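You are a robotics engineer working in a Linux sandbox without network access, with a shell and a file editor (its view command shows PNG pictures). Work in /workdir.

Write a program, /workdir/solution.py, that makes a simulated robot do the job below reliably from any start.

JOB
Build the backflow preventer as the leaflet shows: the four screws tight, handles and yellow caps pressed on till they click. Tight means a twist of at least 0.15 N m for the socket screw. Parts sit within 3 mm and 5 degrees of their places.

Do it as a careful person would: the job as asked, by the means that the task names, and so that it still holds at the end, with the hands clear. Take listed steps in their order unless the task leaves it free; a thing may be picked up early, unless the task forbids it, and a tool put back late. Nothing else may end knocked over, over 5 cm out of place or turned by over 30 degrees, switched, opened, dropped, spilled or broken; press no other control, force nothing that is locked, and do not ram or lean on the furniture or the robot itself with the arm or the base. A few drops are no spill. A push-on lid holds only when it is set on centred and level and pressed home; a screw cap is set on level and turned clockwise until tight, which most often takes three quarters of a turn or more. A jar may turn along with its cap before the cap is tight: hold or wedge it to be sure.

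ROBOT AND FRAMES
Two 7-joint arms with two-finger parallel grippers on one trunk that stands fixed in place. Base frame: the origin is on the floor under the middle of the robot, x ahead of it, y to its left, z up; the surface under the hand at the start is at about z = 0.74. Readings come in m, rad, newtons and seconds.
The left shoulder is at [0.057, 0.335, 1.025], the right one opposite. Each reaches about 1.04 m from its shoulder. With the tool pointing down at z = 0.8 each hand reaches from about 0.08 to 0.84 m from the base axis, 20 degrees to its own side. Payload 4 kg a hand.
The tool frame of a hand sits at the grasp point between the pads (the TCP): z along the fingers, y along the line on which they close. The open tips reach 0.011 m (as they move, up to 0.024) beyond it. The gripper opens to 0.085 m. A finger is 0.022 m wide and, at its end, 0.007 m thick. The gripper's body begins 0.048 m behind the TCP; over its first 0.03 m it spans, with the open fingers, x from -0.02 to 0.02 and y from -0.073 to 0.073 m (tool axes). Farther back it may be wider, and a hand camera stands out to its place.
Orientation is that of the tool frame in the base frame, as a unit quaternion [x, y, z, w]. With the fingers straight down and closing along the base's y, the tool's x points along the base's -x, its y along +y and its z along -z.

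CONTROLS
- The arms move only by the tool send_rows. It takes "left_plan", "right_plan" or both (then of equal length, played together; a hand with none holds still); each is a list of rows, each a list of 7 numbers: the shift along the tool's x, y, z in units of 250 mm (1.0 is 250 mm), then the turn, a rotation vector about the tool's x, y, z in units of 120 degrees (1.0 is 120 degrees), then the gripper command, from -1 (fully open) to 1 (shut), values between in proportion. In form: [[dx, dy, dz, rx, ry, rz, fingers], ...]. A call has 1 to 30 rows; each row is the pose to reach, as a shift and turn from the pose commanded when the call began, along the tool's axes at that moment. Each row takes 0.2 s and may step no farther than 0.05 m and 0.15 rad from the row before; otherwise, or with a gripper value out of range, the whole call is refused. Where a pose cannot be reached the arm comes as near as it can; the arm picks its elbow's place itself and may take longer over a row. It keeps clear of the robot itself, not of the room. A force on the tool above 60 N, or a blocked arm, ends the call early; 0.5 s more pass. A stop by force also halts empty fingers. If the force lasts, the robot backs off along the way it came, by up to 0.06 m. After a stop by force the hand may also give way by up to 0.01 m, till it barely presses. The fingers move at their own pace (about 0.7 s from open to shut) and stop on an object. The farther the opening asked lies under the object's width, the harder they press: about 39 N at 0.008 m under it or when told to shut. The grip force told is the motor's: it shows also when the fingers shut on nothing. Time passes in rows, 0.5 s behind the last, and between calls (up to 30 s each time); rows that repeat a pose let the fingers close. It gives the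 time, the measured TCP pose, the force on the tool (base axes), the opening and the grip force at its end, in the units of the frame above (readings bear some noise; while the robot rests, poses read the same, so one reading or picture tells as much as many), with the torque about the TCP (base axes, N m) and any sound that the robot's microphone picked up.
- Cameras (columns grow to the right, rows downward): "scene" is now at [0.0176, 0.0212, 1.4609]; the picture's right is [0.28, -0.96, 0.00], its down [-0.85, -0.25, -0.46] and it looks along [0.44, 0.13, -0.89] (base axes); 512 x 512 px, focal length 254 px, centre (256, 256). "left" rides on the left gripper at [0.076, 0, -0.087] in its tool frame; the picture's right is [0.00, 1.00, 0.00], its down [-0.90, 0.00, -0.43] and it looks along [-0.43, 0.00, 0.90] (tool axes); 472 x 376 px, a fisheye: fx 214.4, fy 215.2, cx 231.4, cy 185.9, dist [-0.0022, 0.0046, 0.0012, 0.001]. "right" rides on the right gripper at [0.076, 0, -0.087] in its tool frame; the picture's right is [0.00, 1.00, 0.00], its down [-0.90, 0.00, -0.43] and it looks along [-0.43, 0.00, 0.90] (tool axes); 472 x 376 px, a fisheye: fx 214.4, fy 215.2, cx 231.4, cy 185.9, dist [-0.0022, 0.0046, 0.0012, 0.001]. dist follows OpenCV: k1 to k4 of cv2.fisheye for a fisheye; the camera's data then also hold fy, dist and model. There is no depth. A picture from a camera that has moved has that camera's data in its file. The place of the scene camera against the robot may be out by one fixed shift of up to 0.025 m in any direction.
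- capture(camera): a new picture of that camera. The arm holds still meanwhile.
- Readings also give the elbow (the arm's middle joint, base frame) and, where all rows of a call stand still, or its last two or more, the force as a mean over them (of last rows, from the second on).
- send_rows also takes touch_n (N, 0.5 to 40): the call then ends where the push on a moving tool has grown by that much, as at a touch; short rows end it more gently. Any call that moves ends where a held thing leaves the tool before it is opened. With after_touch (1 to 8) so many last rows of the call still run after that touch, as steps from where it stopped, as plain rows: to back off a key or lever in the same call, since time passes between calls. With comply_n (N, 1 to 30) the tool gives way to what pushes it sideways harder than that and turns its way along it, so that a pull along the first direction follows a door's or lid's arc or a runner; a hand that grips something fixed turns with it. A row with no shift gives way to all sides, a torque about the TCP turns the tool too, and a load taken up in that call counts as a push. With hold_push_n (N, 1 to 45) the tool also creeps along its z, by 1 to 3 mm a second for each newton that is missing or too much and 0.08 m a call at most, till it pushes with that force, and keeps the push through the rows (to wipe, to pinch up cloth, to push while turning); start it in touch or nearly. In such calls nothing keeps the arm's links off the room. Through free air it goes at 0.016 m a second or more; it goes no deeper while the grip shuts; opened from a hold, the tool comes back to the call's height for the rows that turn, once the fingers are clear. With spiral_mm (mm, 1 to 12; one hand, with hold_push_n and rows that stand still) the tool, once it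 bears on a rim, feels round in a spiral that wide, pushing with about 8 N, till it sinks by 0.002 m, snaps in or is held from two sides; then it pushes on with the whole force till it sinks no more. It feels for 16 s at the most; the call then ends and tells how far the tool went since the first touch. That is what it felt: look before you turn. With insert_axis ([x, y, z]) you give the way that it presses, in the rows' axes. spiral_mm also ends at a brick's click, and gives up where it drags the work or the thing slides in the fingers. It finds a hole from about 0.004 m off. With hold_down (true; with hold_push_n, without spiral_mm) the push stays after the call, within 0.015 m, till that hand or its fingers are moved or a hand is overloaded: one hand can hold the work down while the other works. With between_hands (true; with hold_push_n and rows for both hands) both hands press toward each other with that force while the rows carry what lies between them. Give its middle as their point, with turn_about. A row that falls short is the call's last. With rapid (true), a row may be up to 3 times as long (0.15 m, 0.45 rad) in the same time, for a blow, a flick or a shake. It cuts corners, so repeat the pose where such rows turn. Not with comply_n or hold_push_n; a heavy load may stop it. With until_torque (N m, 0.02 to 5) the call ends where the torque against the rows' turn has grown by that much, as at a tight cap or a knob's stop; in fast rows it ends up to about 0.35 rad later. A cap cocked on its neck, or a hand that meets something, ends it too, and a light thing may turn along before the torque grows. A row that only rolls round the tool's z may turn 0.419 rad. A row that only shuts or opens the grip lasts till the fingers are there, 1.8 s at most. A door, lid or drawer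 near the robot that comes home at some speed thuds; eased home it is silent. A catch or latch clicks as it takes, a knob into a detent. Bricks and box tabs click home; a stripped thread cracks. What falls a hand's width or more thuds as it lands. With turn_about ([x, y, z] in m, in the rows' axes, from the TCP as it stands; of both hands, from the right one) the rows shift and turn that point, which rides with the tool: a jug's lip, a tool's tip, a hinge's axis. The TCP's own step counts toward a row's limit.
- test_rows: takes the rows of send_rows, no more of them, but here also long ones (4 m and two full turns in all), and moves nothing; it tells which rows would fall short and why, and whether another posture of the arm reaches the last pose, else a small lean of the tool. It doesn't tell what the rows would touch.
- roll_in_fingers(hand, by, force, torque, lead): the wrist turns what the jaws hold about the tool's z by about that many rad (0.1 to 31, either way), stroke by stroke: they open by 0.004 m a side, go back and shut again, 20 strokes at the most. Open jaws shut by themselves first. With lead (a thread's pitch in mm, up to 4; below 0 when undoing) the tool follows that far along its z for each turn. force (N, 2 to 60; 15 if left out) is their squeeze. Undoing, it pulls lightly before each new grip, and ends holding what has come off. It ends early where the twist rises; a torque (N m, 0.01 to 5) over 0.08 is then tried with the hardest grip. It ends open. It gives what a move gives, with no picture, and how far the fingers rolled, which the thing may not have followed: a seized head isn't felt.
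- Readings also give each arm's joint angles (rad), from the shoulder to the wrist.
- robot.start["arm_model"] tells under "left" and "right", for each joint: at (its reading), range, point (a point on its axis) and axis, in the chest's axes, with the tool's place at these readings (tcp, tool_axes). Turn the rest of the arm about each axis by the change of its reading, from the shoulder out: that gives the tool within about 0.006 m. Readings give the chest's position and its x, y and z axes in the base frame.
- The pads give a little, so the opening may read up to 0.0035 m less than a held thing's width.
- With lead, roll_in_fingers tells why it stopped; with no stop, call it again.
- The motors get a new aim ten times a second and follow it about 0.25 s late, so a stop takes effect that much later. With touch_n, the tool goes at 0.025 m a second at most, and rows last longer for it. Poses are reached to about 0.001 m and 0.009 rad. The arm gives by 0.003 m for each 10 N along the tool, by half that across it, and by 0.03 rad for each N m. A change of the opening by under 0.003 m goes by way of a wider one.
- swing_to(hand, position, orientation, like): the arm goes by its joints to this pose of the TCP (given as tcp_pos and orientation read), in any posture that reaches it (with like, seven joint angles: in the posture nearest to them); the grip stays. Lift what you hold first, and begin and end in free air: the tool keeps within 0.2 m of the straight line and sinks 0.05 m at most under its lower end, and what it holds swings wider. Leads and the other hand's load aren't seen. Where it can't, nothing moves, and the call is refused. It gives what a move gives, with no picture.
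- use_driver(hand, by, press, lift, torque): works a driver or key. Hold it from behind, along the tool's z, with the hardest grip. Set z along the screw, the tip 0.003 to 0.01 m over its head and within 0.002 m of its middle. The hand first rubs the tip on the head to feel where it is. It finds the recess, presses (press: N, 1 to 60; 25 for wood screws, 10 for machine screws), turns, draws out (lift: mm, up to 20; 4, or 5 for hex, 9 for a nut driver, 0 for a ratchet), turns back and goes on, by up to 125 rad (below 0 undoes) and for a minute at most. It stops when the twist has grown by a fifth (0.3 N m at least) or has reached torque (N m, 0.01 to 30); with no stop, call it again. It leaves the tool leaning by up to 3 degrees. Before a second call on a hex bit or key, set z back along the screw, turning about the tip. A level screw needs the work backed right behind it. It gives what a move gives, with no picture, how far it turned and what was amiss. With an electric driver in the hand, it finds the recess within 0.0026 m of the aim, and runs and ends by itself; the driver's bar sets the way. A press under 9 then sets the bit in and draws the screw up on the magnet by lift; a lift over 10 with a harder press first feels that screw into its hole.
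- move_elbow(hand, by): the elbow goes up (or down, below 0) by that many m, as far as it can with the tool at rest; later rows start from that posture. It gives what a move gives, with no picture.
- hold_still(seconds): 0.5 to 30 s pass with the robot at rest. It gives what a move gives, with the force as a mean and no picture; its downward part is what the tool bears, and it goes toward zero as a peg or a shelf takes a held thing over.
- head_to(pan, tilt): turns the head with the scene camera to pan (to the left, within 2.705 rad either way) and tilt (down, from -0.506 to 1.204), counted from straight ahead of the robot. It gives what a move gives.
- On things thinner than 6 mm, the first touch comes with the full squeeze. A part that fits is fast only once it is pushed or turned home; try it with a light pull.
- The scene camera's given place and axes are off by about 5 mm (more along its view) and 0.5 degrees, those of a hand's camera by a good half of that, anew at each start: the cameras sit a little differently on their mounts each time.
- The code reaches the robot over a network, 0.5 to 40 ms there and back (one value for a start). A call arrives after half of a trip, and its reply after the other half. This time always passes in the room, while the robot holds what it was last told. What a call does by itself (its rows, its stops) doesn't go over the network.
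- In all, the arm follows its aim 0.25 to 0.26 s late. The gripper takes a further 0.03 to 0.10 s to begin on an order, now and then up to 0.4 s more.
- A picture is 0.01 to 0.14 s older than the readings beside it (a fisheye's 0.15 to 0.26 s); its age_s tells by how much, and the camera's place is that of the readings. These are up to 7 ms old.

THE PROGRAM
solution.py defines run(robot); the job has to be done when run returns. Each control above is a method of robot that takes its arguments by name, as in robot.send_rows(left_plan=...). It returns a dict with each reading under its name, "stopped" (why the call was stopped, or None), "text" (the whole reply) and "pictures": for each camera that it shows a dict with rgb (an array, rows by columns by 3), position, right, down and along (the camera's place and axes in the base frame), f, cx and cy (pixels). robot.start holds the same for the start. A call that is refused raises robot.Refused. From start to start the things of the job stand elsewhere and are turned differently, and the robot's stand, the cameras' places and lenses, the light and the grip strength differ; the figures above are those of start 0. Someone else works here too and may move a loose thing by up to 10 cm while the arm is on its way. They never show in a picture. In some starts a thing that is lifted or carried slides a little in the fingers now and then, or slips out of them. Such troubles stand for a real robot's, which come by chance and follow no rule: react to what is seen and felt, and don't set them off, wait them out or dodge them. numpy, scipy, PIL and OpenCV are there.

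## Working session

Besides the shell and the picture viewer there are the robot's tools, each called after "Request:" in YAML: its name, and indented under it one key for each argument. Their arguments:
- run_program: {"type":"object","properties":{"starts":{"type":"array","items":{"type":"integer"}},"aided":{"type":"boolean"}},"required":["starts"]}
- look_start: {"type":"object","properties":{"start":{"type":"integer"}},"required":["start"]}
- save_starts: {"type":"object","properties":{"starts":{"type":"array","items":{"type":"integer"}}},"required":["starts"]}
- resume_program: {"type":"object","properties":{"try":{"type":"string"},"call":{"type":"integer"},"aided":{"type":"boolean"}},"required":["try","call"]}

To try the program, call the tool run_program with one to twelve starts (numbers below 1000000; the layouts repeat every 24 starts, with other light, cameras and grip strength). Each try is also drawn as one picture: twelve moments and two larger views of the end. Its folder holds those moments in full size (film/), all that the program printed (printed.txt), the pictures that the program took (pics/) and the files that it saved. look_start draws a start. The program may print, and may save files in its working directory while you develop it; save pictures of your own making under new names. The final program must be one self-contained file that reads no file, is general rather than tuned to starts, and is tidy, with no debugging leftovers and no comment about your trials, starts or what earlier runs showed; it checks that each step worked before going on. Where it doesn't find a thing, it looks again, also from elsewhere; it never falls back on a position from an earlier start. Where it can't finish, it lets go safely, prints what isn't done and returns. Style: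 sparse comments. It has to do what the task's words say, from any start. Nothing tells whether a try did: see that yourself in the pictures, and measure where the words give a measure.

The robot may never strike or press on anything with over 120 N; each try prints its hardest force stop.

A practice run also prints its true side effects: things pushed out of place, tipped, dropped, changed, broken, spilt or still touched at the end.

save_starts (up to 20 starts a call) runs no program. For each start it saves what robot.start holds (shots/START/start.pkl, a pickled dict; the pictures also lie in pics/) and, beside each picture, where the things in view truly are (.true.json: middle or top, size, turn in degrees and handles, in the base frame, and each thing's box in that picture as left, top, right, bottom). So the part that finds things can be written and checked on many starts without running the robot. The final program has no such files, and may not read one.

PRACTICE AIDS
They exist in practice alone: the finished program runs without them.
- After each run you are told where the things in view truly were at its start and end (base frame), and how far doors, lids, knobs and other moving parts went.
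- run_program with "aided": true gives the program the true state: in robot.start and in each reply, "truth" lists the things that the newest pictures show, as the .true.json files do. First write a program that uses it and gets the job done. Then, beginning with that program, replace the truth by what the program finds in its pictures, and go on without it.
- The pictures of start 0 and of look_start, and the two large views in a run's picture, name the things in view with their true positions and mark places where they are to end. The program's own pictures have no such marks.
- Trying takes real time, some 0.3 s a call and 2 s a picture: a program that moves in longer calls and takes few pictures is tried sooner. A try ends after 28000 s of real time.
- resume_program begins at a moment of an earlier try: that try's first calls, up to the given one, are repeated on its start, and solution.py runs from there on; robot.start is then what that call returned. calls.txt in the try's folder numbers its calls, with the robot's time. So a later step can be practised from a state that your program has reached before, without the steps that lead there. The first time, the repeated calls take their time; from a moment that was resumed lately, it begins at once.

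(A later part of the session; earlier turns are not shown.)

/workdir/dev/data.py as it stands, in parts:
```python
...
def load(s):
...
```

```bash
cd /workdir; cat src/c_vision.py src/d_arm.py
```

```text
# ---------------------------------------------------------------- pictures

class View:
    """A picture with its camera. The mount holds the camera's error: shift, then turn."""

    def __init__(self, picture, mount=np.zeros(6)):
        left, _, right = np.linalg.svd(np.array([picture[k] for k in ("right", "down", "along")]).T)
        self.given = frame(1000 * np.array(picture["position"]), left @ right)
        self.rgb = np.asarray(picture["rgb"], np.float32)
        self.focal = np.array([picture["f"], picture.get("fy", picture["f"])])
        self.centre = np.array([picture["cx"], picture["cy"]])
        self.fisheye = picture["dist"] if picture.get("model") == "fisheye" else None
        self.mount, self.blockers = mount, []
        self.free = self.inside(np.dstack(np.indices(self.rgb.shape[:2])[::-1])).astype(np.float32)
        self._field = self._white = None

    def camera(self, mount=None):
        mount = self.mount if mount is None else mount
        return self.given @ shifted(spin(*mount[3:]), mount[:3])

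    @property
    def eye(self):
        return self.camera()[:3, 3]

    def project(self, points, mount=None):
        q = apply(inverse(self.camera(mount)), points)
        if self.fisheye is None:
            scale = 1 / np.maximum(q[..., 2], 1)
        else:
            radius = np.maximum(np.hypot(q[..., 0], q[..., 1]), 1e-9)
            angle = np.arctan2(radius, q[..., 2])
            scale = angle * np.polyval([*self.fisheye[::-1], 1], angle ** 2) / radius
        return q[..., :2] * scale[..., None] * self.focal + self.centre

    def inside(self, pixels):
        height, width = self.rgb.shape[:2]
        within = (np.abs(pixels - (width / 2, height / 2)) < (width / 2 - 4, height / 2 - 4)).all(-1)
        return within & ((self.fisheye is None) | (np.linalg.norm(pixels - self.centre, axis=-1) < 225))

    def shows(self, point):
        return bool(self.sample(self.project(point[None]), self.free)[0] > 0.5)

    @property
    def white(self):
        """The colour of the table: the median of the greyish pixels."""
        if self._white is None:
            pixels = self.rgb[::3, ::3][self.free[::3, ::3] > 0]
            self._white = np.median(pixels[np.ptp(pixels, axis=1) <= 0.35 * pixels.max(1)], 0)
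        return self._white

    def block(self, shape, pose):
        """Leaves out what this shape covers."""
        self.blockers.append((shape, pose))
        covered = np.zeros(self.free.shape, np.uint8)
        for prism in shape.prisms:
            ring = rim(*prism[:5], 0, 3)[0]
            levels = np.linspace(prism[5], prism[6], 2 + int((prism[6] - prism[5]) / 2))
            for polygon in self.project(apply(pose, ring + levels[:, None, None] * UP)):
                cv2.fillPoly(covered, [polygon.round().astype(np.int32)], 1)
        self.free *= 1 - cv2.dilate(covered, np.ones((3, 3)))
        return self

    def sample(self, pixels, image=None):
        pixels = pixels.astype(np.float32)
        if pixels.ndim == 2:
            return self.sample(pixels[None], image)[0]
        return cv2.remap(self.rgb if image is None else image, pixels[..., 0], pixels[..., 1], cv2.INTER_CUBIC)

    def flatten(self, grid):
        """The picture on the points of grid, and where it shows them."""
        pixels = self.project(grid)
        return self.sample(pixels), self.sample(pixels, self.free) > 0.9

    def outline(self, shape, pose, others=()):
        """The edges of the placed shape that this picture can show, in the shape's own frame."""
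        eye = self.eye
        points, tangents = shape.outline(apply(inverse(pose), eye))
        world = apply(pose, points)
        seen = self.inside(self.project(world))
        for other, place in [*self.blockers, *others]:
            back = inverse(place)
            seen[seen] = ~other.hides(apply(back, world[seen]), apply(back, eye))
        return points[seen], tangents[seen]

    def trace(self, pose, points, tangents):
        pixels = self.project(apply(pose, points))
        along = self.project(apply(pose, points + 0.1 * tangents)) - pixels
        return pixels, along / np.maximum(np.linalg.norm(along, axis=-1, keepdims=True), 1e-9)

    def agreement(self, pixels, along):
        """From -1 to 1: whether the picture has an edge at these pixels that runs this way."""
        if self._field is None:
            field = edge_field(self.rgb)
            self._field = np.dstack([field.real, field.imag]).astype(np.float32)
        field = self.sample(pixels, self._field)
        return field[..., 0] * (along[..., 1] ** 2 - along[..., 0] ** 2) - 2 * field[..., 1] * along.prod(-1)

    def edges(self, pose, points, tangents, reach):
        """For each point: the edge found across it within reach px, its normal and a weight."""
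        pixels, along = self.trace(pose, points, tangents)
        normal = along[:, ::-1] * (1, -1)
        way = np.arange(-reach - 1.5, reach + 1.51, 0.25)
        across = pixels[:, None] + way[:, None] * normal[:, None]
        profile = sum(self.sample(across + side * along[:, None]) for side in (-0.8, 0, 0.8)) / 3
        slope = 4 * np.linalg.norm(ndimage.gaussian_filter1d(profile, 2.0, axis=1, order=1), axis=2)
        peak = np.zeros(slope.shape, bool)
        peak[:, 6:-6] = (slope[:, 6:-6] >= slope[:, 5:-7]) & (slope[:, 6:-6] > slope[:, 7:-5])
        best = np.argmax(peak * np.sqrt(slope) * np.exp(-0.5 * (way / reach) ** 2), 1).clip(1, len(way) - 2)
        before, top, after = (slope[np.arange(len(best)), best + k] for k in (-1, 0, 1))
        offset = way[best] + 0.25 * np.clip(0.5 * (before - after) / np.minimum(before - 2 * top + after, -1e-6), -1, 1)
        weight = peak.any(1) * (top > 5) * np.minimum(top / 25, 1)
        return pixels + offset[:, None] * normal, normal, weight


def plane(pose, half_x, half_y, step):
    """A grid of points in the xy plane of pose; rows run along y."""
    x, y = np.meshgrid(np.arange(-half_x, half_x + 0.01, step), np.arange(-half_y, half_y + 0.01, step))
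    return apply(pose, np.dstack([x, y, 0 * x]))


def edge_field(image, blur=0.8):
    """Edge direction as a doubled angle, of length up to one whatever the contrast."""
    image = np.log(np.maximum(image, 0) + 25)
    slope = (ndimage.gaussian_filter(image, (blur, blur, 0), (0, 1, 0))
             + 1j * ndimage.gaussian_filter(image, (blur, blur, 0), (1, 0, 0)))
    return (slope ** 2).sum(2) / ((np.abs(slope) ** 2).sum(2) + (0.05 / blur) ** 2)


def stencil(points, values, step):
    half = int(np.abs(points[:, :2]).max() / step) + 2
    kernel = np.zeros((2 * half + 1, 2 * half + 1), complex)
    column, row = np.round(points[:, :2] / step).astype(int).T + half
    np.add.at(kernel, (row, column), values / len(points))
    return kernel


def edge_match(field, points, tangents, step):
    """How well level edges, centred on each cell in turn, agree with a flattened edge field."""
    kernel = stencil(points, -(tangents[:, 0] + 1j * tangents[:, 1]) ** 2, step)
    return sum(cv2.filter2D(part(field).astype(np.float32), -1, part(kernel).astype(np.float32),
                            borderType=cv2.BORDER_CONSTANT) for part in (np.real, np.imag))


def fit(views, shape, place, spread, reaches, others=(), mount=None):
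    """Finds the numbers for which the shape at place(numbers) lies on the edges in the views.

    spread says how far from zero each may be; with mount, the last six correct the camera."""
    spread = np.array(spread, float)
    scaled = np.zeros(len(spread))
    for reach in reaches:
        pose = place(scaled * spread)
        found = []
        for view in views:
            points, tangents = view.outline(shape, pose, others)
            if len(points):
                found.append((view, points, *view.edges(pose, points, tangents, reach)))

        def errors(trial):
            moved = place(trial * spread)
            camera = None if mount is None else (trial * spread)[-6:]
            return np.concatenate([weight * ((view.project(apply(moved, points), camera) - edge) * normal).sum(1)
                                   for view, points, edge, normal, weight in found] + [0.3 * trial])

        scaled = least_squares(errors, scaled, loss="cauchy", f_scale=max(0.3, reach / 5), max_nfev=8).x
        if mount is not None:
            mount[:] = (scaled * spread)[-6:]
    return scaled * spread


# ---------------------------------------------------------------- arms

UPPER_ARM, FOREARM, WRIST = 420.8, 314.5, 309.6
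CAMERA = np.array([76.3, 0.0, -86.6])
TCP_IN_CAMERA = np.array([0.0, 31.6, 111.0])
OPEN = 85.0


def tool(position, yaw, tilt=0.0):
    """A hand pose with a level closing line. At yaw 0 the camera is on the robot's side."""
    return at(*position, yaw) @ spin(y=PI - tilt)


def lean(pose):
    yaw = heading(pose)
    return math.atan2(pose[0, 2] * math.cos(yaw) + pose[1, 2] * math.sin(yaw), -pose[2, 2])


def fingertip(gap):
    """How far the fingers reach beyond the TCP."""
    return float(np.interp(gap, (0, 15, 31, 44, 56, 70, 85), (23.9, 24.1, 23.4, 21.9, 19.6, 16, 11)))


def jaws(gap):
    tip, half = fingertip(gap), gap / 2
    prisms = [slab(20, 38, -80, -48)]
    for side in (-1, 1):
        prisms += [slab(11, 3.7, tip - 40, tip, y=side * (half + 3.7)),
                   slab(8, 6, tip - 40, tip - 8, y=side * (half + 6)),
                   slab(14, 16, tip - 54, tip - 38, y=side * (half + 16)),
                   slab(19.5, 9, -60, tip - 45, y=side * (half * 0.6 + 10)),
                   slab(14, 13, -100, tip - 52, y=side * (half * 0.45 + 44))]
    return prisms


def hand_shape(gap):
    return Shape(jaws(gap) + [disc(40, -160, -78), disc(48, -360, -160), slab(22, 22, -125, -85, x=80)])


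def hand_view(picture, pose, gap, mount):
    """The camera is placed from the tool's reading, so that both hands see in one frame."""
    axes = np.array([picture[k] for k in ("right", "down", "along")]).T
    view = View(dict(picture, position=(pose[:3, 3] - axes @ TCP_IN_CAMERA) / 1000), mount)
    return view.block(Shape(jaws(gap)), pose)


def between(start, end, step=40.0, turn=None, turn_step=0.13):
    """Poses from start (left out) to end, turning by turn, else the short way round."""
    yaw, tilt = heading(start), lean(start)
    turn = (heading(end) - yaw + PI) % (2 * PI) - PI if turn is None else turn
    count = max(1, math.ceil(distance(start, end) / step), math.ceil(math.hypot(turn, lean(end) - tilt) / turn_step))
    return [tool(start[:3, 3] + s * (end[:3, 3] - start[:3, 3]), yaw + s * turn, tilt + s * (lean(end) - tilt))
            for s in np.arange(1, count + 1) / count]


class Arm:
    def __init__(self, robot, side):
        self.robot, self.side, self.sign = robot, side, 1 if side == "left" else -1
        points = robot.start["arm_model"][side]["point"]
        self.shoulder = 1000 * (np.array([*points[0][:2], points[1][2]]) + robot.start["chest position"])
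        self.mount = np.zeros(6)
        self.command = -1.0
        self.read(robot.start)

    def read(self, reply):
        self.reply, self.stopped = reply, reply["stopped"]
        self.pose = frame(1000 * np.array(reply[self.side + "_tcp_pos"]),
                          Rotation.from_quat(reply[self.side + "_orientation"]).as_matrix())
        self.gap = 1000 * reply[self.side + "_finger_gap"]
        self.joints = np.array(reply[self.side + "_joint angles"])
        self.elbow = 1000 * np.array(reply[self.side + "_elbow"])
        self.force = np.array(reply.get(self.side + "_mean force", reply[self.side + "_ft_force"]))

    def look(self):
        picture = self.robot.capture(camera=self.side)["pictures"][self.side]
        return hand_view(picture, self.pose, self.gap, self.mount)

    def ring(self, pose):
        """The wrist as seen from the shoulder, and the level distances at which it may be."""
        wrist = pose[:3, 3] - WRIST * pose[:3, 2] - self.shoulder
        return wrist, max(255, 135 + 0.75 * wrist[2]), math.sqrt(max(724 ** 2 - wrist[2] ** 2, 0))

    def spare_reach(self, pose):
        wrist, near, far = self.ring(pose)
        return min(math.hypot(*wrist[:2]) - near, far - math.hypot(*wrist[:2]))

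    def pulled_in(self, pose):
        wrist, near, far = self.ring(pose)
        level = math.hypot(*wrist[:2])
        return shifted(pose, wrist * (1, 1, 0) * (np.clip(level, near + 0.1, far - 0.1) / level - 1))

    def top_elbow(self, pose):
        wrist = self.ring(pose)[0]
        span = np.linalg.norm(wrist)
        along = (UPPER_ARM ** 2 - FOREARM ** 2 + span ** 2) / (2 * span)
        up = UP - wrist * wrist[2] / span ** 2
        return wrist * along / span + up / np.linalg.norm(up) * math.sqrt(max(UPPER_ARM ** 2 - along ** 2, 0))

    def spare_turn(self, pose):
        """How far the wrist's joints are from their stops when the elbow is up."""
        forearm = (self.ring(pose)[0] - self.top_elbow(pose)) @ pose[:3, :3] / FOREARM
        bend = math.acos(np.clip(forearm[2], -1, 1))
        return min(abs(math.atan2(forearm[1], -forearm[0])), 3 * (2.04 - bend), 2 * bend)

    def rows(self, poses):
        steps = [inverse(self.pose) @ pose for pose in poses]
        return [[*(step[:3, 3] / 250), *(Rotation.from_matrix(step[:3, :3]).as_rotvec() / math.radians(120))]
                for step in steps]

    def send(self, rows, **options):
        plan = [[*map(float, row), self.command] for row in rows]
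        self.read(self.robot.send_rows(**{self.side + "_plan": plan}, **options))

    def follow(self, poses, settle=2, **options):
        """Goes through the poses; any stop that was not asked for is a failure."""
        while poses:
            some, poses = between(self.pose, poses[0], 48, turn_step=0.145) + poses[1:16], poses[16:]
            self.send(self.rows(some + some[-1:] * (0 if poses else settle)), **options)
            if self.stopped and not options:
                raise Failed(f"the {self.side} arm was stopped: {self.stopped}")
            if not options and (distance(self.pose, some[-1]) > 12 or angle_between(self.pose, some[-1]) > 0.06):
                raise Failed(f"the {self.side} arm fell short")

    def move(self, pose, step=40.0, **options):
        self.follow(between(self.pose, pose, step), **options)

    def align(self, pose, point=(0, 0, 0), tolerance=0.35):
        """Brings a point that rides with the tool exactly to where pose puts it."""
        for attempt in range(7):
            error = apply(pose, point) - apply(self.pose, point)
            if math.hypot(*error[:2]) < tolerance + 0.03 * attempt and abs(error[2]) < 0.8 \
                    and angle_between(self.pose, pose) < 0.012:
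                return
            aim = pose if angle_between(self.pose, pose) > 0.006 else self.pose
            self.move(shifted(aim, apply(self.pose, point) - apply(aim, point) + error * (0.7 if attempt else 1)),
                      settle=0)

    def fingers(self, gap):
        self.command = float(np.clip(1 - 2 * gap / OPEN, -1, 1))
        self.send([[0] * 6])

    def swing(self, pose, joints):
        self.read(self.robot.swing_to(hand=self.side, position=list(map(float, pose[:3, 3] / 1000)), like=joints,
                                      orientation=list(map(float, Rotation.from_matrix(pose[:3, :3]).as_quat()))))

    def raise_elbow(self):
        missing = self.shoulder[2] + self.top_elbow(self.pose)[2] - self.elbow[2]
        if missing > 12:
            self.read(self.robot.move_elbow(hand=self.side, by=float(missing - 2) / 1000))

    def rest_pose(self):
        return tool((400, 580 * self.sign, 1000), PI + 0.63 * self.sign)

    def unfold(self):
        """From any posture in free air to the rest pose, with the elbow up."""
        self.swing(self.rest_pose(), [-0.63, 0.32, 0, 1.55, 0, 1.27, 0])
```

```bash
cd /workdir; cat src/e_finding.py dev/x2.py dev/debug.py dev/core.py dev/data.py dev/t18.py
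```

```text
# ---------------------------------------------------------------- finding the bench

def ramp(value, low, high):
    return np.clip((value - low) / (high - low), 0, 1)


def tints(image, white):
    """Log colour channels against the white of the picture."""
    logs = np.log(np.maximum(image, 0) + 12) - np.log(white + 12)
    return logs[..., 0], logs[..., 1], logs[..., 2]


def find_body(view):
    """The body's rough pose in a picture of the head camera, and how well the brass fits it."""
    grid = plane(at(600, 0, TABLE + 45), 600, 700, 4)
    image, seen = view.flatten(grid)
    red, green, blue = tints(image, view.white)
    brass = (ramp(red - blue, 0.3, 0.65) * ramp(green - blue, 0.1, 0.3) * ramp(red - green, 0, 0.1) * seen)
    best = (-1, None)
    for yaw in np.radians(np.arange(-88, 89, 2)):
        x, y, _ = np.moveaxis(np.abs(plane(at(yaw=-yaw), 200, 200, 4)), -1, 0)
        body = ((x < 16) & (y < 170)) | ((x < 28) & (y < 69))
        beside = (x > 26) & (x < 55) & (y < 190) & ~body
        score = cv2.filter2D(brass, -1, body / body.sum() - 0.7 * beside / beside.sum(),
                             borderType=cv2.BORDER_CONSTANT)
        cell = np.unravel_index(score.argmax(), score.shape)
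        if score[cell] > best[0]:
            best = score[cell], at(*grid[cell][:2], TABLE + FLANGE_HEIGHT, yaw) @ at(12, 0)
    return best


def find_flange(views, guess):
    grid = plane(guess, 110, 150, 1.5)
    fields = [(edge_field(image, 1.3) * seen, seen) for image, seen in (view.flatten(grid) for view in views)]
    field = sum(f for f, _ in fields) / np.maximum(sum(seen for _, seen in fields), 2)
    points, tangents = FLANGE.outline(1e4 * UP)
    best = (-1, None)
    for yaw in np.radians(np.arange(-10, 11, 2)):
        score = edge_match(field, apply(at(yaw=yaw), points), apply(at(yaw=yaw), tangents), 1.5)
        cell = np.unravel_index(score.argmax(), score.shape)
        if score[cell] > best[0]:
            best = score[cell], at(*grid[cell], heading(guess) + yaw)
    return best


def calibrate(views, body, mount, spread):
    """Fits a camera's mount and the body's pose to the flange together."""
    numbers = fit(views, FLANGE, lambda n: body @ at(*n[:4]), [*spread, 3, 3, 3, 0.006, 0.006, 0.006],
                  (6, 4, 3, 2, 1.5, 1.5), mount=mount)
    return body @ at(*numbers[:4])


def find_leaflet(views, body):
    """The leaflet is the leaning plane behind the body on which the views' print coincides."""
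    prints = []
    for view in views:
        grey = np.log(view.rgb.mean(2) + 12)
        detail = ndimage.gaussian_filter(grey, 2, (0, 1))
        prints.append(view.free * detail / np.sqrt(ndimage.gaussian_filter(detail ** 2, 6) + 0.0002))
    sheet = plane(spin(y=LEAFLET_LEAN - PI / 2) @ at(85, -20), 70, 190, 5)

    def foot(away, yaw):
        return body @ at(away, 0, -FLANGE_HEIGHT, yaw)

    def match(trial):
        samples = [view.sample(view.project(apply(foot(*trial), sheet)), p) for view, p in zip(views, prints)]
        return np.mean(sum(samples) ** 2 - sum(s ** 2 for s in samples))

    away, yaw = max(product(range(25, 220, 6), np.arange(-0.5, 0.51, 0.04)), key=match)
    best = max(product(away + np.arange(-4, 5, 2), yaw + np.arange(-0.03, 0.031, 0.015)), key=match)
    return match(best), foot(*best)


def find_key(views, body):
    """The pose of the hex key's orange grip, or None."""
    grid = plane(body @ at(0, 0, 60), 200, 380, 3)
    votes = seen_by = 0
    for view in views:
        image, seen = view.flatten(grid)
        red, green, blue = tints(image, view.white)
        votes, seen_by = votes + seen * ((red - green > 0.45) & (green - blue > 0.35)), seen_by + seen
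    labels, count = ndimage.label(ndimage.binary_opening((votes >= 2) & (votes > 0.6 * seen_by), np.ones((2, 2))))
    if not count:
        return None
    cells = grid[labels == np.bincount(labels.ravel())[1:].argmax() + 1]
    way = np.linalg.svd(cells - cells.mean(0), full_matrices=False)[2][0]
    return at(*cells.mean(0)[:2], body[2, 3] - FLANGE_HEIGHT, math.atan2(way[1], way[0])) if len(cells) > 30 else None


# ---------------------------------------------------------------- finding the parts

def redness(red, green, blue):
    return ramp(red - green, 0.1, 0.4) * ramp(blue - green, -0.45, -0.25)


def yellowness(red, green, blue):
    return ramp(np.minimum(red, green) - blue, 0.2, 0.6) * ramp(green - red, -0.4, -0.25)


def blueness(red, green, blue):
    return ramp(blue - red, 0.25, 0.55)


def greenness(red, green, blue):
    return ramp(green - np.maximum(red, blue), 0.04, 0.15)


def greyness(red, green, blue):
    return ramp(np.maximum(np.abs(red - blue), np.abs(red - green)), 0.5, 0.3)


def paleness(red, green, blue):
    return greyness(red, green, blue) * ramp(green, -1.2, -0.7)


def darkness(red, green, blue):
    return greyness(red, green, blue) * ramp(green, -0.2, -0.6)


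class Kind:
    """level: the height of its clearest rim; spots: where its colour shows from above."""

    def __init__(self, name, shape, count, colour, level, spots, rest=0, round=True):
        self.name, self.shape, self.count, self.colour = name, shape, count, colour
        self.level, self.spots, self.rest, self.round = level, np.array(spots, float), rest, round


def around(radius, z):
    return [(radius * math.cos(a), radius * math.sin(a), z) for a in np.arange(8) * PI / 4]


PLATE_SPOTS = [(x, y) for x in (-22, 22) for y in (-42, 0, 42)] + [(0, y) for y in (-62, -48, 48, 62)]
KINDS = {kind.name: kind for kind in (
    Kind("seat", SEAT, 2, paleness, 19.5, around(12, 19.5)),
    Kind("poppet", POPPET, 2, redness, 15.2, around(10.5, 15.2) + around(3, 31.8)),
    Kind("gasket", GASKET, 1, greenness, 3.2, [(*p, 3.2) for p in PLATE_SPOTS], rest=18, round=False),
    Kind("cover", COVER, 1, darkness, 7, [(*p, 7) for p in PLATE_SPOTS], round=False),
    Kind("screw", SCREW, 4, paleness, 33, around(5, 33)),
    Kind("handle", HANDLE, 2, blueness, 16.5, around(5, 18) + [(0, y, 16.5) for y in (-22, -15, 15, 22)], round=False),
    Kind("cap", CAP, 3, yellowness, 15.6, around(5, 15.6)))}


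def sharpness(view, point):
    """How much a view counts for a thing at this point: near and steep views count most."""
    way = view.eye - point
    span = np.linalg.norm(way, axis=-1)
    return (200 / np.maximum(span, 170)) ** 2 * (way[..., 2] / span) ** 2


def likeness(views, kind, pose, others=()):
    """From 0 to 1: how well the views show this part at this pose; and how much they could tell."""
    edges = colour = weights = 0
    for view in views:
        points, tangents = view.outline(kind.shape, pose, others)
        spots = view.project(apply(pose, kind.spots))
        if len(points) < 12:
            continue
        shown = view.inside(spots)
        weight = sharpness(view, pose[:3, 3]) * shown.mean() * len(points)
        edges += weight * view.agreement(*view.trace(pose, points, tangents)).mean()
        colour += weight * (kind.colour(*tints(view.sample(spots), view.white)) * shown).sum() / max(shown.sum(), 1)
        weights += weight
    return (max(edges, 0) / weights * ramp(colour / weights, 0.15, 0.7) if weights else 0), weights


def refine(views, kind, pose, reaches=(3, 2, 1.5), others=()):
    views = sorted(views, key=lambda view: -sharpness(view, pose[:3, 3]) * view.shows(pose[:3, 3] + kind.level * UP))[:5]
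    x, y, yaw = fit(views, kind.shape, lambda n: pose @ at(n[0], n[1], 0, n[2]),
                    [5, 5, 1e-4 if kind.round else 0.1], reaches, others)
    pose = pose @ at(x, y, 0, yaw)
    return likeness(views, kind, pose, others)[0], pose


def propose(views, kind, area, half_x, half_y, count, step=1.5):
    """The likeliest upright poses of a part in an area of the table."""
    grid = plane(area @ at(z=kind.rest + kind.level), half_x, half_y, step)
    field = colour = total = 0
    for view in views:
        image, seen = view.flatten(grid)
        weight = ndimage.binary_erosion(seen, iterations=2) * sharpness(view, grid)
        field, total = field + weight * edge_field(image, 1.0), total + weight
        colour = colour + weight * kind.colour(*tints(image, view.white))
    field, colour = field / (total + 0.05), (colour / (total + 0.01)).astype(np.float32)
    points, tangents = kind.shape.outline(1e4 * UP)
    level = np.abs(points[:, 2] - kind.level) < 2
    yaws = [0] if kind.round else np.arange(0, PI, 3.0 / np.abs(points[:, 1]).max())
    scores = []
    for yaw in yaws:
        turn = at(yaw=yaw)
        tinted = cv2.filter2D(colour, -1, stencil(apply(turn, kind.spots), 1, step).real.astype(np.float32))
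        scores.append(edge_match(field, apply(turn, points[level]), apply(turn, tangents[level]), step)
                      * ramp(tinted, 0.1, 0.7))
    best, turns = np.max(scores, 0), np.argmax(scores, 0)
    peaks = np.argwhere((best == ndimage.maximum_filter(best, 9)) & (best > 0.1))
    return [at(*grid[row, column][:2], area[2, 3] + kind.rest, heading(area) + yaws[turns[row, column]])
            for row, column in sorted(peaks, key=lambda cell: -best[tuple(cell)])[:count]]

def brass(im):
    f=np.maximum(im,0)+8
    w=np.median(f.reshape(-1,3),0); f=f/(w/w.mean())**0.7
    s=f.sum(2); r,g,b=f[...,0]/s,f[...,1]/s,f[...,2]/s
    return (np.clip(((r-b)-0.10)/0.12,0,1)*np.clip((g-b-0.03)/0.05,0,1)*np.clip((r-g+0.0)/0.03,0,1)).astype(np.float32)
def find(view):
    grid=plane(at(600,50,785),600,600,4); m=brass(view.flatten(grid)[0])
    k=(np.arange(121)-60)*4; best=(-1e9,)
    for yaw in np.radians(np.arange(-80,81,2)):
        a=k[None]*np.cos(yaw)+k[:,None]*np.sin(yaw); b=-k[None]*np.sin(yaw)+k[:,None]*np.cos(yaw)
        ins=((abs(a)<16)&(abs(b)<170))|((abs(a-6)<28)&(abs(b)<69))
        out=(abs(a)<55)&(abs(b)<190)&~ins&(abs(a)>26)
        t=(ins/ins.sum()-0.7*out/out.sum()).astype(np.float32)
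        s=cv2.filter2D(m,-1,t,borderType=cv2.BORDER_CONSTANT); i=np.unravel_index(s.argmax(),s.shape)
        if s[i]>best[0]: best=(s[i],at(*grid[i][:2],800,yaw))
    return best[1]@at(12,0)
SH=[]
def run(robot):
    L,R=Arm(robot,'left'),Arm(robot,'right')
    for a in (L,R):
        a.move(shifted(a.pose,(-60,0,40))); a.unfold()
    def shot(a,name,pose=None):
        if pose is not None:
            pose=a.pulled_in(pose); short=(heading(pose)-heading(a.pose)+PI)%(2*PI)-PI
            paths=[[a.pulled_in(p) for p in between(a.pose,pose,turn=t)] for t in (short,short-2*PI*np.sign(short))]
            path=max(paths,key=lambda P:min(0.45,min(a.spare_turn(p) for p in P)))
            a.follow(path,settle=2); a.raise_elbow()
        pic=robot.capture(camera=a.side); SH.append((name,a.side,a.pose,a.gap,pic['pictures'][a.side],pic.get('truth'),L.pose,L.gap)); pickle.dump(SH,open('shots.pkl','wb'))
    pic=robot.capture(camera='scene'); SH.append(('scene','scene',None,None,pic['pictures']['scene'],pic.get('truth')))
    B=find(View(pic['pictures']['scene']))
    a,o=sorted((L,R),key=lambda a:np.linalg.norm(a.shoulder-B[:3,3]))
    def cam(x,y,z,yaw,tilt): return B@tool((x,y,z),yaw,tilt)@frame(-CAMERA)
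    ys=[170,-20,-220][::a.sign]
    for y in ys: shot(a,'near',cam(-210,y,190,PI,-0.15))
    for y in ys[::-1]: shot(a,'mid',cam(-70,y,190,PI,-0.2))
    for y in (110*a.sign,-110*a.sign): shot(a,'back',cam(-30,y-20,200,PI,-0.55))
    for a in (a,o):
        w=B[:3,3]-a.shoulder; phi=math.atan2(w[1],w[0])-heading(B)
        if a is o: shot(a,'front',B@tool((-150,0,130),phi+PI,-0.2))
        for rel,tilt,x,y,z in ((180,-0.3,-30,-90,75),(250,0,-10,-20,55),(180,-0.1,-35,0,55),(110,0,-10,10,55),(50,0,-10,-10,60),(140,-0.2,-25,90,75)):
            shot(a,'flange',B@tool((x,y*a.sign,z),phi+np.radians(rel)*a.sign,tilt))
        shot(a,'front',B@tool((-150,100*a.sign,150),phi+PI,-0.2))
        a.follow([a.pulled_in(p) for p in between(a.pose,a.rest_pose())])
    if abs(robot.start['left_tcp_pos'][0]-0.5311)<0.003:
        L.move(tool((430,200,1000),PI)); L.raise_elbow()
        R.move(tool((500,-300,1100),-PI/2)); R.move(tool((500,-300,1100),-PI)); R.move(tool((500,-250,1130),-1.5*PI)); R.move(tool((430,-50,1160),-1.5*PI,1.45))
        shot(R,'hand'); L.move(tool((430,200,1000),PI/2)); shot(R,'hand')


import pickle, time, traceback, builtins
np.set_printoptions(precision=2, suppress=True, linewidth=170)
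_LOGF = open('log.txt', 'w')
_CLOCK = [0.0, 0]
def log(*a):
    builtins.print('%6.1f #%d' % tuple(_CLOCK), *a, file=_LOGF, flush=True)
def extra(rep):
    return ' | '.join(l for l in rep['text'].split('\n') if l and not l.startswith(('time','left_','right_','chest','head','left joints','right joints')))
class Spy:
    def __init__(s, robot):
        s.r = robot; s.start = robot.start; s.Refused = robot.Refused; s.f = open('calls.pkl', 'wb')
        pickle.dump(('start', {}, robot.start), s.f)
    def __getattr__(s, name):
        def call(**kw):
            try: rep = getattr(s.r, name)(**kw)
            except s.Refused as e:
                log('REFUSED', name, e); pickle.dump((name, kw, str(e)), s.f); s.f.flush(); raise
            _CLOCK[0] = rep.get('time', _CLOCK[0]); _CLOCK[1] += 1
            pickle.dump((name, kw, rep), s.f); s.f.flush()
            if name != 'capture':
                side = kw.get('hand') or ('left' if 'left_plan' in kw else 'right')
                if side + '_tcp_pos' in rep:
                    opts = {k: v for k, v in kw.items() if 'plan' not in k and k not in ('hand', 'position', 'orientation', 'like')}
                    log('    .', name, side[0], len(kw.get(side + '_plan', ())), opts or '', np.array(rep[side + '_tcp_pos']) * 1000, 'gap %.1f' % (rep[side + '_finger_gap'] * 1000),
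                        'grip', rep[side + '_grip_force'], 'F', rep[side + '_ft_force'], 'T', rep[side + '_ft_torque'], 'q', np.array(rep[side + '_joint angles']), extra(rep)[:600])
            else: log('    . capture', kw['camera'])
            return rep
        return call
_run = run
def run(robot):
    try: _run(Spy(robot))
    except BaseException:
        log(traceback.format_exc()); raise
import glob,pickle,time,json,sys
for _f in sorted(glob.glob('/workdir/src/*.py')): exec(compile(open(_f).read(),_f,'exec'),globals())
np.set_printoptions(precision=2,suppress=True,linewidth=170)
def save(name,im): cv2.imwrite(name,np.ascontiguousarray(np.clip(im,0,255).astype(np.uint8)[...,::-1]))
def tile(ims,cols):
    h=max(i.shape[0] for i in ims); w=max(i.shape[1] for i in ims)
    W=np.zeros((h*((len(ims)+cols-1)//cols),w*cols,3),np.uint8)
    for k,i in enumerate(ims):
        if i.ndim==2: i=np.dstack([i]*3)
        W[k//cols*h:k//cols*h+i.shape[0],k%cols*w:k%cols*w+i.shape[1]]=np.clip(i,0,255)
    return W
def crop(view,shape,pose,size=200,pad=1.35,others=(),dots=True,gamma=1.0):
    pts=view.project(apply(pose,shape.surface(5))); c=(pts.min(0)+pts.max(0))/2; h=max((pts.max(0)-pts.min(0)).max()/2*pad,8)
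    u=np.linspace(-h,h,size); im=view.sample(np.dstack(np.meshgrid(u,u))+c); im=np.ascontiguousarray((255*(np.clip(im,0,255)/255)**gamma).astype(np.uint8))
    if dots:
        for p in view.project(apply(pose,view.outline(shape,pose,others)[0])): 
            q=((p-c)/h+1)/2*(size-1); cv2.circle(im,(int(round(q[0])),int(round(q[1]))),0,(255,0,255),-1)
    return im
def label(im,t):
    im=np.ascontiguousarray(np.clip(im,0,255).astype(np.uint8)); cv2.putText(im,t,(2,11),0,0.38,(255,255,255),3); cv2.putText(im,t,(2,11),0,0.38,(200,0,0),1); return im
from core import *
import os
def load(s):
    d=sorted(glob.glob(f'/workdir/runs/01[89]_start{s}'))[-1]; S=pickle.load(open(d+'/shots.pkl','rb'))
    T={}
    for x in S:
        for t in x[5] or []: T[(t['name'],tuple(t['centre']))]=t
    for f in glob.glob(f'/workdir/shots/{s%24}/pics/*.true.json'):
        for t in json.load(open(f))['things']: T[(t['name'],tuple(t['centre']))]=t
    M={'left':np.zeros(6),'right':np.zeros(6)}
    V=[(x[0],x[1],hand_view(x[4],x[2],x[3],M[x[1]])) for x in S[1:]]
    return View(S[0][4]),V,M,list(T.values()),S
from data import *
C=pickle.load(open('v/cal24.pkl','rb'))
NAMES={'seat':'check seat','poppet':'check poppet','gasket':'cover gasket','cover':'domed cover','screw':'socket screw','handle':'wing handle','cap':'test cap'}
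bad=[]
for s in map(int,sys.argv[1:]):
    sc,V,M,T,S=load(s); b,MM,lf=C[s]
    for k in M: M[k][:]=MM[k]
    t0=time.time(); W=[v.block(BODY,b) for n,sd,v in V if sd==V[0][1] and n!='hand']
    q,lf=find_leaflet([v for n,sd,v in V if n in('mid','back')],b); key=find_key(W,b); tk=[t for t in T if 'key' in t['name']]
    C[s]=(b,MM,lf,key); line='%d leaf %.1f %.0f %.0f'%(s,q,(inverse(b)@lf)[0,3],np.degrees(heading(inverse(b)@lf)))
    line+=' key %s'%(None if key is None else '%.0f %.0f'%(np.linalg.norm(key[:2,3]-np.array(tk[0]['centre'][:2])*1000),(np.degrees(heading(key))-tk[0]['yaw']+90)%180-90) if tk else '?')
    for name,kind in KINDS.items():
        tr=[np.array(t['centre'][:2])*1000 for t in T if t['name']==NAMES[name]]
        R=[refine(W,kind,p) for p in propose(W,kind,b@at(-95,-50,-60),230,350,kind.count+4)]
        good=[max([(q,np.linalg.norm(p[:2,3]-c)) for q,p in R if np.linalg.norm(p[:2,3]-c)<4],default=(-1,0)) for c in tr]
        false=[(q,p) for q,p in R if all(np.linalg.norm(p[:2,3]-c)>=4 for c in tr)]
        fq=max([q for q,p in false],default=0)
        line+=' | %s%s %.2f/%.2f e%.1f'%(name[:3],'' if len(tr)==kind.count else '?',min(g[0] for g in good),fq,max(g[1] for g in good))
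        for g,c in zip(good,tr):
            if g[0]<fq+0.1: bad.append((s,name,'true %.2f'%g[0],at(*c,740+kind.rest),W))
        for q,p in false:
            if q>min(g[0] for g in good)-0.1 and q>0.25: bad.append((s,name,'false %.2f'%q,p,W))
    print(line,'%.0fs'%(time.time()-t0),flush=True)
    ims=[]
pickle.dump(C,open('v/cal24.pkl','wb'))
for s,name,t,p,W in bad[:40]:
    v=max(W,key=lambda v:sharpness(v,p[:3,3])*v.shows(p[:3,3]+15*UP)); ims.append(label(crop(v,KINDS[name].shape,p,140,2.0,dots=False),'%d %s %s'%(s,name,t)))
if ims: save('v/a.png',tile(ims,10))
```

View /workdir/v/a.png

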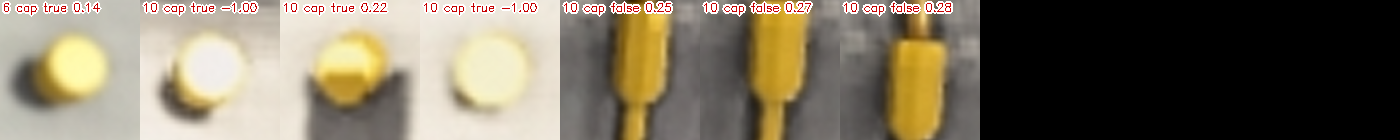

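```bash
cd /workdir; ls start0/pics runs/018_start0 runs/018_start0/film | head -60; cat dev/t17.py; cat dev/build.sh; python3 -c "
import json
for t in json.load(open('shots/0/pics/000_scene.true.json'))['things']: print(t)
" | cut -c1-220
```

```text
runs/018_start0:
calls.pkl
calls.txt
film
film.png
log.txt
pics
printed.txt
shots.pkl
solution.py

runs/018_start0/film:
00_0s.png
01_18s.png
02_18s.png
03_29s.png
04_44s.png
05_51s.png
06_65s.png
07_73s.png
08_84s.png
09_97s.png
10_105s.png
11_116s.png

start0/pics:
000_left.json
000_left.png
000_right.json
000_right.png
000_scene.json
000_scene.png
from data import *
out=pickle.load(open('v/cal24.pkl','rb')) if os.path.exists('v/cal24.pkl') else {}
for s in map(int,sys.argv[1:]):
    sc,V,M,T,S=load(s); t0=time.time()
    q,b=find_body(sc); main=V[0][1]; other='left' if main=='right' else 'right'
    q2,b2=find_flange([v for n,sd,v in V if n in('mid','back')],b)
    b3=calibrate([v for n,sd,v in V if n in('mid','back','flange') and sd==main],b2,M[main],[10,10,5,0.05])
    b4=calibrate([v for n,sd,v in V if n in('flange','front') and sd==other],b3,M[other],[10,10,5,0.05])
    t1=time.time()
    lf=[find_leaflet([v for n,sd,v in V if n in('mid','back')],b3,l) for l in ((0.5,0.61,0.7) if s<3 else (0.61,))]
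    tl=[(apply(inverse(b3),np.array(t['centre'])*1000)[:2],t['yaw']+90-round(np.degrees(heading(b3)))) for t in T if 'leaflet' in t['name']]
    print(s,main[0],'%.2f %.2f'%(q,q2),(b2-b)[:2,3],b3[:3,3],'%.2f'%np.degrees(heading(b3)),(b4-b3)[:3,3],'%.2f'%np.degrees(heading(b4)),['%.2f %.0f %.0f'%(l[0],(inverse(b3)@l[1])[0,3],np.degrees(heading(inverse(b3)@l[1]))) for l in lf],tl,'%.1f %.1f'%(t1-t0,time.time()-t1))
    out[s]=(b3,M,max(lf,key=lambda l:l[0])[1])
pickle.dump(out,open('v/cal24.pkl','wb'))
cd /workdir; cat src/*.py $1 dev/debug.py > solution.py; python3 -m py_compile solution.py
{'name': 'check seat', 'centre': [0.21, -0.011, 0.75], 'size': [0.031, 0.031, 0.02], 'yaw': -173.0, 'tilt': 0, 'foot_top_z': [0.74, 0.76], 'box': [277, 319, 289, 332]}
{'name': 'check poppet', 'centre': [0.279, -0.063, 0.756], 'size': [0.026, 0.026, 0.032], 'yaw': -110.0, 'tilt': 0, 'foot_top_z': [0.74, 0.772], 'box': [302, 302, 311, 312]}
{'name': 'check seat', 'centre': [0.447, 0.202, 0.75], 'size': [0.031, 0.031, 0.02], 'yaw': -72.0, 'tilt': 0, 'foot_top_z': [0.74, 0.76], 'box': [232, 232, 241, 243]}
{'name': 'check poppet', 'centre': [0.249, -0.111, 0.756], 'size': [0.026, 0.026, 0.032], 'yaw': 81.0, 'tilt': 0, 'foot_top_z': [0.74, 0.772], 'box': [316, 317, 326, 327]}
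{'name': 'cover gasket', 'centre': [0.354, 0.308, 0.759], 'size': [0.138, 0.056, 0.003], 'yaw': -86.0, 'tilt': 0, 'foot_top_z': [0.758, 0.761], 'box': [172, 241, 218, 264]}
{'name': 'domed cover', 'centre': [0.26, 0.381, 0.756], 'size': [0.138, 0.056, 0.032], 'yaw': 101.0, 'tilt': 0, 'foot_top_z': [0.74, 0.772], 'box': [137, 263, 186, 285]}
{'name': 'socket screw', 'centre': [0.413, 0.276, 0.756], 'size': [0.013, 0.013, 0.033], 'yaw': 174.0, 'tilt': 0, 'foot_top_z': [0.74, 0.773]}
{'name': 'socket screw', 'centre': [0.477, -0.086, 0.756], 'size': [0.013, 0.013, 0.033], 'yaw': 16.0, 'tilt': 0, 'foot_top_z': [0.74, 0.773]}
{'name': 'socket screw', 'centre': [0.32, -0.137, 0.756], 'size': [0.013, 0.013, 0.033], 'yaw': -89.0, 'tilt': 0, 'foot_top_z': [0.74, 0.773]}
{'name': 'socket screw', 'centre': [0.302, -0.181, 0.756], 'size': [0.013, 0.013, 0.033], 'yaw': -85.0, 'tilt': 0, 'foot_top_z': [0.74, 0.773]}
{'name': 'wing handle', 'centre': [0.444, 0.059, 0.749], 'size': [0.054, 0.018, 0.019], 'yaw': -75.0, 'tilt': 0, 'foot_top_z': [0.74, 0.759], 'box': [270, 246, 287, 253]}
{'name': 'wing handle', 'centre': [0.276, 0.064, 0.749], 'size': [0.054, 0.018, 0.019], 'yaw': 59.0, 'tilt': 0, 'foot_top_z': [0.74, 0.759], 'box': [256, 289, 270, 304]}
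{'name': 'test cap', 'centre': [0.434, 0.127, 0.748], 'size': [0.016, 0.016, 0.016], 'yaw': -11.0, 'tilt': 0, 'foot_top_z': [0.74, 0.756]}
{'name': 'test cap', 'centre': [0.324, 0.179, 0.748], 'size': [0.016, 0.016, 0.016], 'yaw': 58.0, 'tilt': 0, 'foot_top_z': [0.74, 0.756], 'box': [228, 269, 234, 276]}
{'name': 'test cap', 'centre': [0.335, 0.129, 0.748], 'size': [0.016, 0.016, 0.016], 'yaw': 53.0, 'tilt': 0, 'foot_top_z': [0.74, 0.756], 'box': [245, 270, 250, 277]}
{'name': 'tee hex key', 'centre': [0.498, 0.356, 0.808], 'size': [0.096, 0.016, 0.116], 'yaw': -2.0, 'tilt': 0, 'foot_top_z': [0.75, 0.866], 'box': [183, 181, 200, 210]}
```

```bash
cd /workdir; wc -l dev/lib0.py dev/e*.py; for i in 7 8 9; do echo "== e$i"; cat dev/e$i.py | cut -c1-230; done
```

```text
  121 dev/lib0.py
   23 dev/e1.py
    7 dev/e10.py
   38 dev/e11.py
   30 dev/e12.py
   32 dev/e2.py
   28 dev/e3.py
   25 dev/e4.py
   31 dev/e5.py
   22 dev/e6.py
   18 dev/e7.py
   40 dev/e8.py
   40 dev/e9.py
   44 dev/edge0.py
  499 total
== e7
def run(robot):
    L, Rr = Arm(robot, 'left'), Arm(robot, 'right')
    Rr.go([0.35, -0.4, 1.05])
    D=[]
    def rec(n,d): D.append((n,np.array(d,float),L.p.copy(),L.R.copy(),L.q.copy(),L.rep['time']))
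    L.go([0.495,0.141,0.9],down(0.3)); rec('go',[0,0,0])
    for k in range(8): L.send([[0]*6+[-1]]); rec('still',[0,0,0])
    for ax,st,n in ((0,0.00025,16),(0,-0.00025,16),(1,0.00025,16),(1,-0.00025,16),(2,0.002,12),(2,-0.002,12)):
        for k in range(n):
            d=np.zeros(3); d[ax]=st
            L.send([list(d/0.25)+[0,0,0,-1]]); rec('ax%d'%ax,d)
    for k in range(4):
        for s in (1,-1):
            L.send([[0,0,s*0.002*(i+1)/0.25,0,0,0,-1] for i in range(10)]); rec('z20',[0,0,s*0.02])
    for k in range(2):
        for s in (1,-1):
            L.send([[0,0,s*0.02/0.25,0,0,0,-1]]); rec('z20f',[0,0,s*0.02])
    pickle.dump(D,open('log.pkl','wb'))
== e8
def run(robot):
    L, Rr = Arm(robot, 'left'), Arm(robot, 'right')
    Rr.go([0.35, -0.35, 1.05],down(0.8))
    for name,w,zt,zr,zb,cs in (('check seat',0.031,0.754,0.8,0.79,((0.21,-0.011),(0.447,0.202))),('check poppet',0.015,0.762,0.81,0.798,((0.279,-0.063),(0.249,-0.111)))):
      for c,s in zip(cs,(1,-1)):
        off=pick(L,c,zt,w,0)
        t=B+[0,s*0.021,0]; R=down(0.6)
        h=zt-0.74+tip(w)
        L.go([t[0],t[1],0.87],R); L.go([t[0],t[1],zr+h+0.002]); fine(L,[t[0],t[1],zr+h+0.002],R)
        touch(L,zr-zb+0.004,6)
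        if L.p[2]>zb+h+0.002: spiral(L,8)
        release(L,w+0.008); show(L,name,t)
    for name,c,yaw,ztip,h in (('cover gasket',(0.354,0.308),94,0.7565,0.0015),('domed cover',(0.26,0.381),101,0.742,-0.002)):
        L.go([L.p[0],L.p[1],0.92])
        off=pick(L,c,ztip,0.056,math.radians(yaw),opening=0.07,up=0.9)
        t=B; R=down(math.pi/2)
        z0=0.832-h+tip(0.056)
        L.go([t[0],t[1],0.9],R); L.go([t[0],t[1],z0+0.003]); fine(L,[t[0],t[1],z0+0.003],R)
        show(L,name,t)
        z0=0.811-h+tip(0.056)
        L.go([t[0],t[1],z0+0.002],R,step=0.004,touch_n=4);  print(L.p*1000,L.rep['stopped']); fine(L,[t[0],t[1],z0+0.002],R)
        show(L,name,t)
        r=touch(L,0.013,4)
        show(L,name,t)
        r=touch(L,0.002,4)
        release(L,0.062,0.04)
        show(L,name,t)
    L.go([0.47,0.141,0.88],down(0))
    for tilt in (0,0.5,1.0):
        R=down(0,tilt); L.go(B+[0,0,0.015]-R@[0.03,0,0.06],R); shot(L,'cover on')
    L.go([0.45,0.2,0.9],down(0))
    off=pick(L,(0.413,0.276),0.766,0.013,0,up=0.89)
    t=B+[-0.018,0.058,0]; R=down(1.2)
    z0=0.82+0.026+tip(0.013)
    L.go([t[0],t[1],0.89],R); L.go([t[0],t[1],z0+0.003]); fine(L,[t[0],t[1],z0+0.003],R)
    show(L,'socket screw',t)
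    touch(L,0.03)
    show(L,'socket screw',t)
    touch(L,0.02,5)
    show(L,'socket screw',t)
== e9
def run(robot):
    L, Rr = Arm(robot, 'left'), Arm(robot, 'right')
    Rr.go([0.35, -0.35, 1.05],down(-0.8))
    for name,w,zt,zr,zb,cs in (('check seat',0.031,0.754,0.8,0.79,((0.21,-0.011),(0.447,0.202))),('check poppet',0.015,0.762,0.81,0.798,((0.279,-0.063),(0.249,-0.111)))):
      for c,s in zip(cs,(1,-1)):
        t=B+[0,s*0.021,0]; R=down(0.6); h=zt-0.74+tip(w)
        for k in range(3):
            c=grab(L,name,c,zt,w,0.0)
            if carry(L,[t[0],t[1],zr+h+0.002],R)>w-0.004: break
            L.go([0.4,0.1,0.95]); x=tr(shot(L,'lost'),name,np.array(c)); print('LOST',x); c=x['centre'][:2]
        show(L,name,t)
        touch(L,zr-zb+0.004,6)
        if L.p[2]>zb+h+0.002: spiral(L,8)
        release(L,w+0.008); show(L,name,t)
    for name,c,yaw,ztip,h,tilt in (('cover gasket',(0.354,0.308),94,0.7565,0.0015,0),('domed cover',(0.26,0.381),101,0.7455,-0.0055,-0.36)):
        L.go([L.p[0],L.p[1],0.92])
        grab(L,name,c,ztip,0.056,math.radians(yaw),tilt,opening=0.07,up=0.9,useyaw=True)
        R=down(math.pi/2,tilt); t=B-R[:,2]*tip(0.056)
        carry(L,t+[0,0,0.035-h],R,0.9)
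        show(L,name,t)
        p=t+[0,0,0.013-h]
        L.go(p,R,step=0.004,touch_n=4);  print(L.p*1000,L.rep['stopped']); fine(L,p,R)
        show(L,name,t)
        r=touch(L,0.013,4)
        show(L,name,t)
        r=touch(L,0.002,4)
        release(L,0.062,0.04)
        show(L,name,t)
    L.go([0.47,0.141,0.88],down(0))
    for tilt in (0,0.5,1.0):
        R=down(0,tilt); L.go(B+[0,0,0.015]-R@[0.03,0,0.06],R); shot(L,'cover on')
    L.go([0.45,0.2,0.9],down(0))
    grab(L,'socket screw',(0.413,0.276),0.766,0.013,0,up=0.89)
    t=B+[-0.018,0.058,0]; R=down(1.2)
    carry(L,[t[0],t[1],0.823+0.026+tip(0.013)],R,0.89)
    show(L,'socket screw',t)
    touch(L,0.03)
    show(L,'socket screw',t)
    touch(L,0.02,5)
    show(L,'socket screw',t)
```

```bash
cd /workdir; for d in runs/0{07,08,09,10,11,12,13,14,15}_start0; do echo $d $(ls $d | tr '\n' ' ') $(wc -l < $d/printed.txt); done; grep -h -i -E "click|roll_in|rolled" runs/01[0-5]_start0/printed.txt runs/01[0-5]_start0/log.txt 2>/dev/null | cut -c1-420 | head -20
```

```text
runs/007_start0 calls.txt film film.png log.pkl pics printed.txt solution.py 24
runs/008_start0 calls.txt film film.png log.pkl pics printed.txt solution.py 24
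runs/009_start0 calls.txt film film.png pics printed.txt solution.py 17
runs/010_start0 calls.txt film film.png log.pkl pics printed.txt solution.py 0
runs/011_start0 calls.txt film film.png log.pkl pics printed.txt solution.py 46
runs/012_start0 calls.txt film film.png log.pkl pics printed.txt solution.py 51
runs/013_start0 calls.txt film film.png log.pkl pics printed.txt solution.py 9
runs/014_start0 calls.txt film film.png log.pkl pics printed.txt solution.py 54
runs/015_start0 calls.txt film film.png log.pkl pics printed.txt solution.py 35
[477.  198.  846.2] [-0.41  0.93 -1.22  1.81  0.96  1.12  3.06] 0.0197 [-0.7 -0.3  0.2] [ 0.    0.04 -0.02] 267.2 fingers rolled: 14.835 | strokes: 6
[476.6 199.  843.4] [-0.34  0.8  -1.    1.82  0.79  0.96  2.52] 0.0197 [-0.3 -0.6 -0.7] [-0.01 -0.01 -0.02] 337.0 fingers rolled: 14.992 | strokes: 6
[477.  198.5 841.2] [ 0.02  0.59 -0.37  1.84  0.24  0.74  0.67] 0.0197 [ 0.7  0.6 -0.7] [ 0.01 -0.01  0.01] 401.1 fingers rolled: 11.222 | strokes: 6 | stopped: the twist at the wrist rose to the torque asked for
[476.7 198.8 841.1] [ 0.01  0.59 -0.4   1.85  0.29  0.74  0.79] 0.0201 [0.  0.2 0.2] [0.01 0.04 0.  ] 412.2 fingers rolled: 0.035 | strokes: 2 | stopped: the twist at the wrist rose to the torque asked for
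0.15 [477.  198.2 844. ] 0.716 0.0184 11.9 fingers rolled: 0.035 | strokes: 2 | stopped: the twist at the wrist rose to the torque asked for
0.2 [477.  198.1 844.2] 0.838 0.0184 11.4 fingers rolled: 0.017 | strokes: 2 | stopped: the twist at the wrist rose to the torque asked for
0.25 [476.8 198.2 844.2] 0.925 0.0187 11.7 fingers rolled: 0.035 | strokes: 2 | stopped: the twist at the wrist rose to the torque asked for
0.3 [477.  198.1 845.3] 1.133 0.0187 45.3 fingers rolled: 3.7 | strokes: 7 | stopped: the twist at the wrist rose to the torque asked for
0.4 [477.  198.1 846.3] 0.827 0.0181 33.9 fingers rolled: 6.004 | strokes: 4
```

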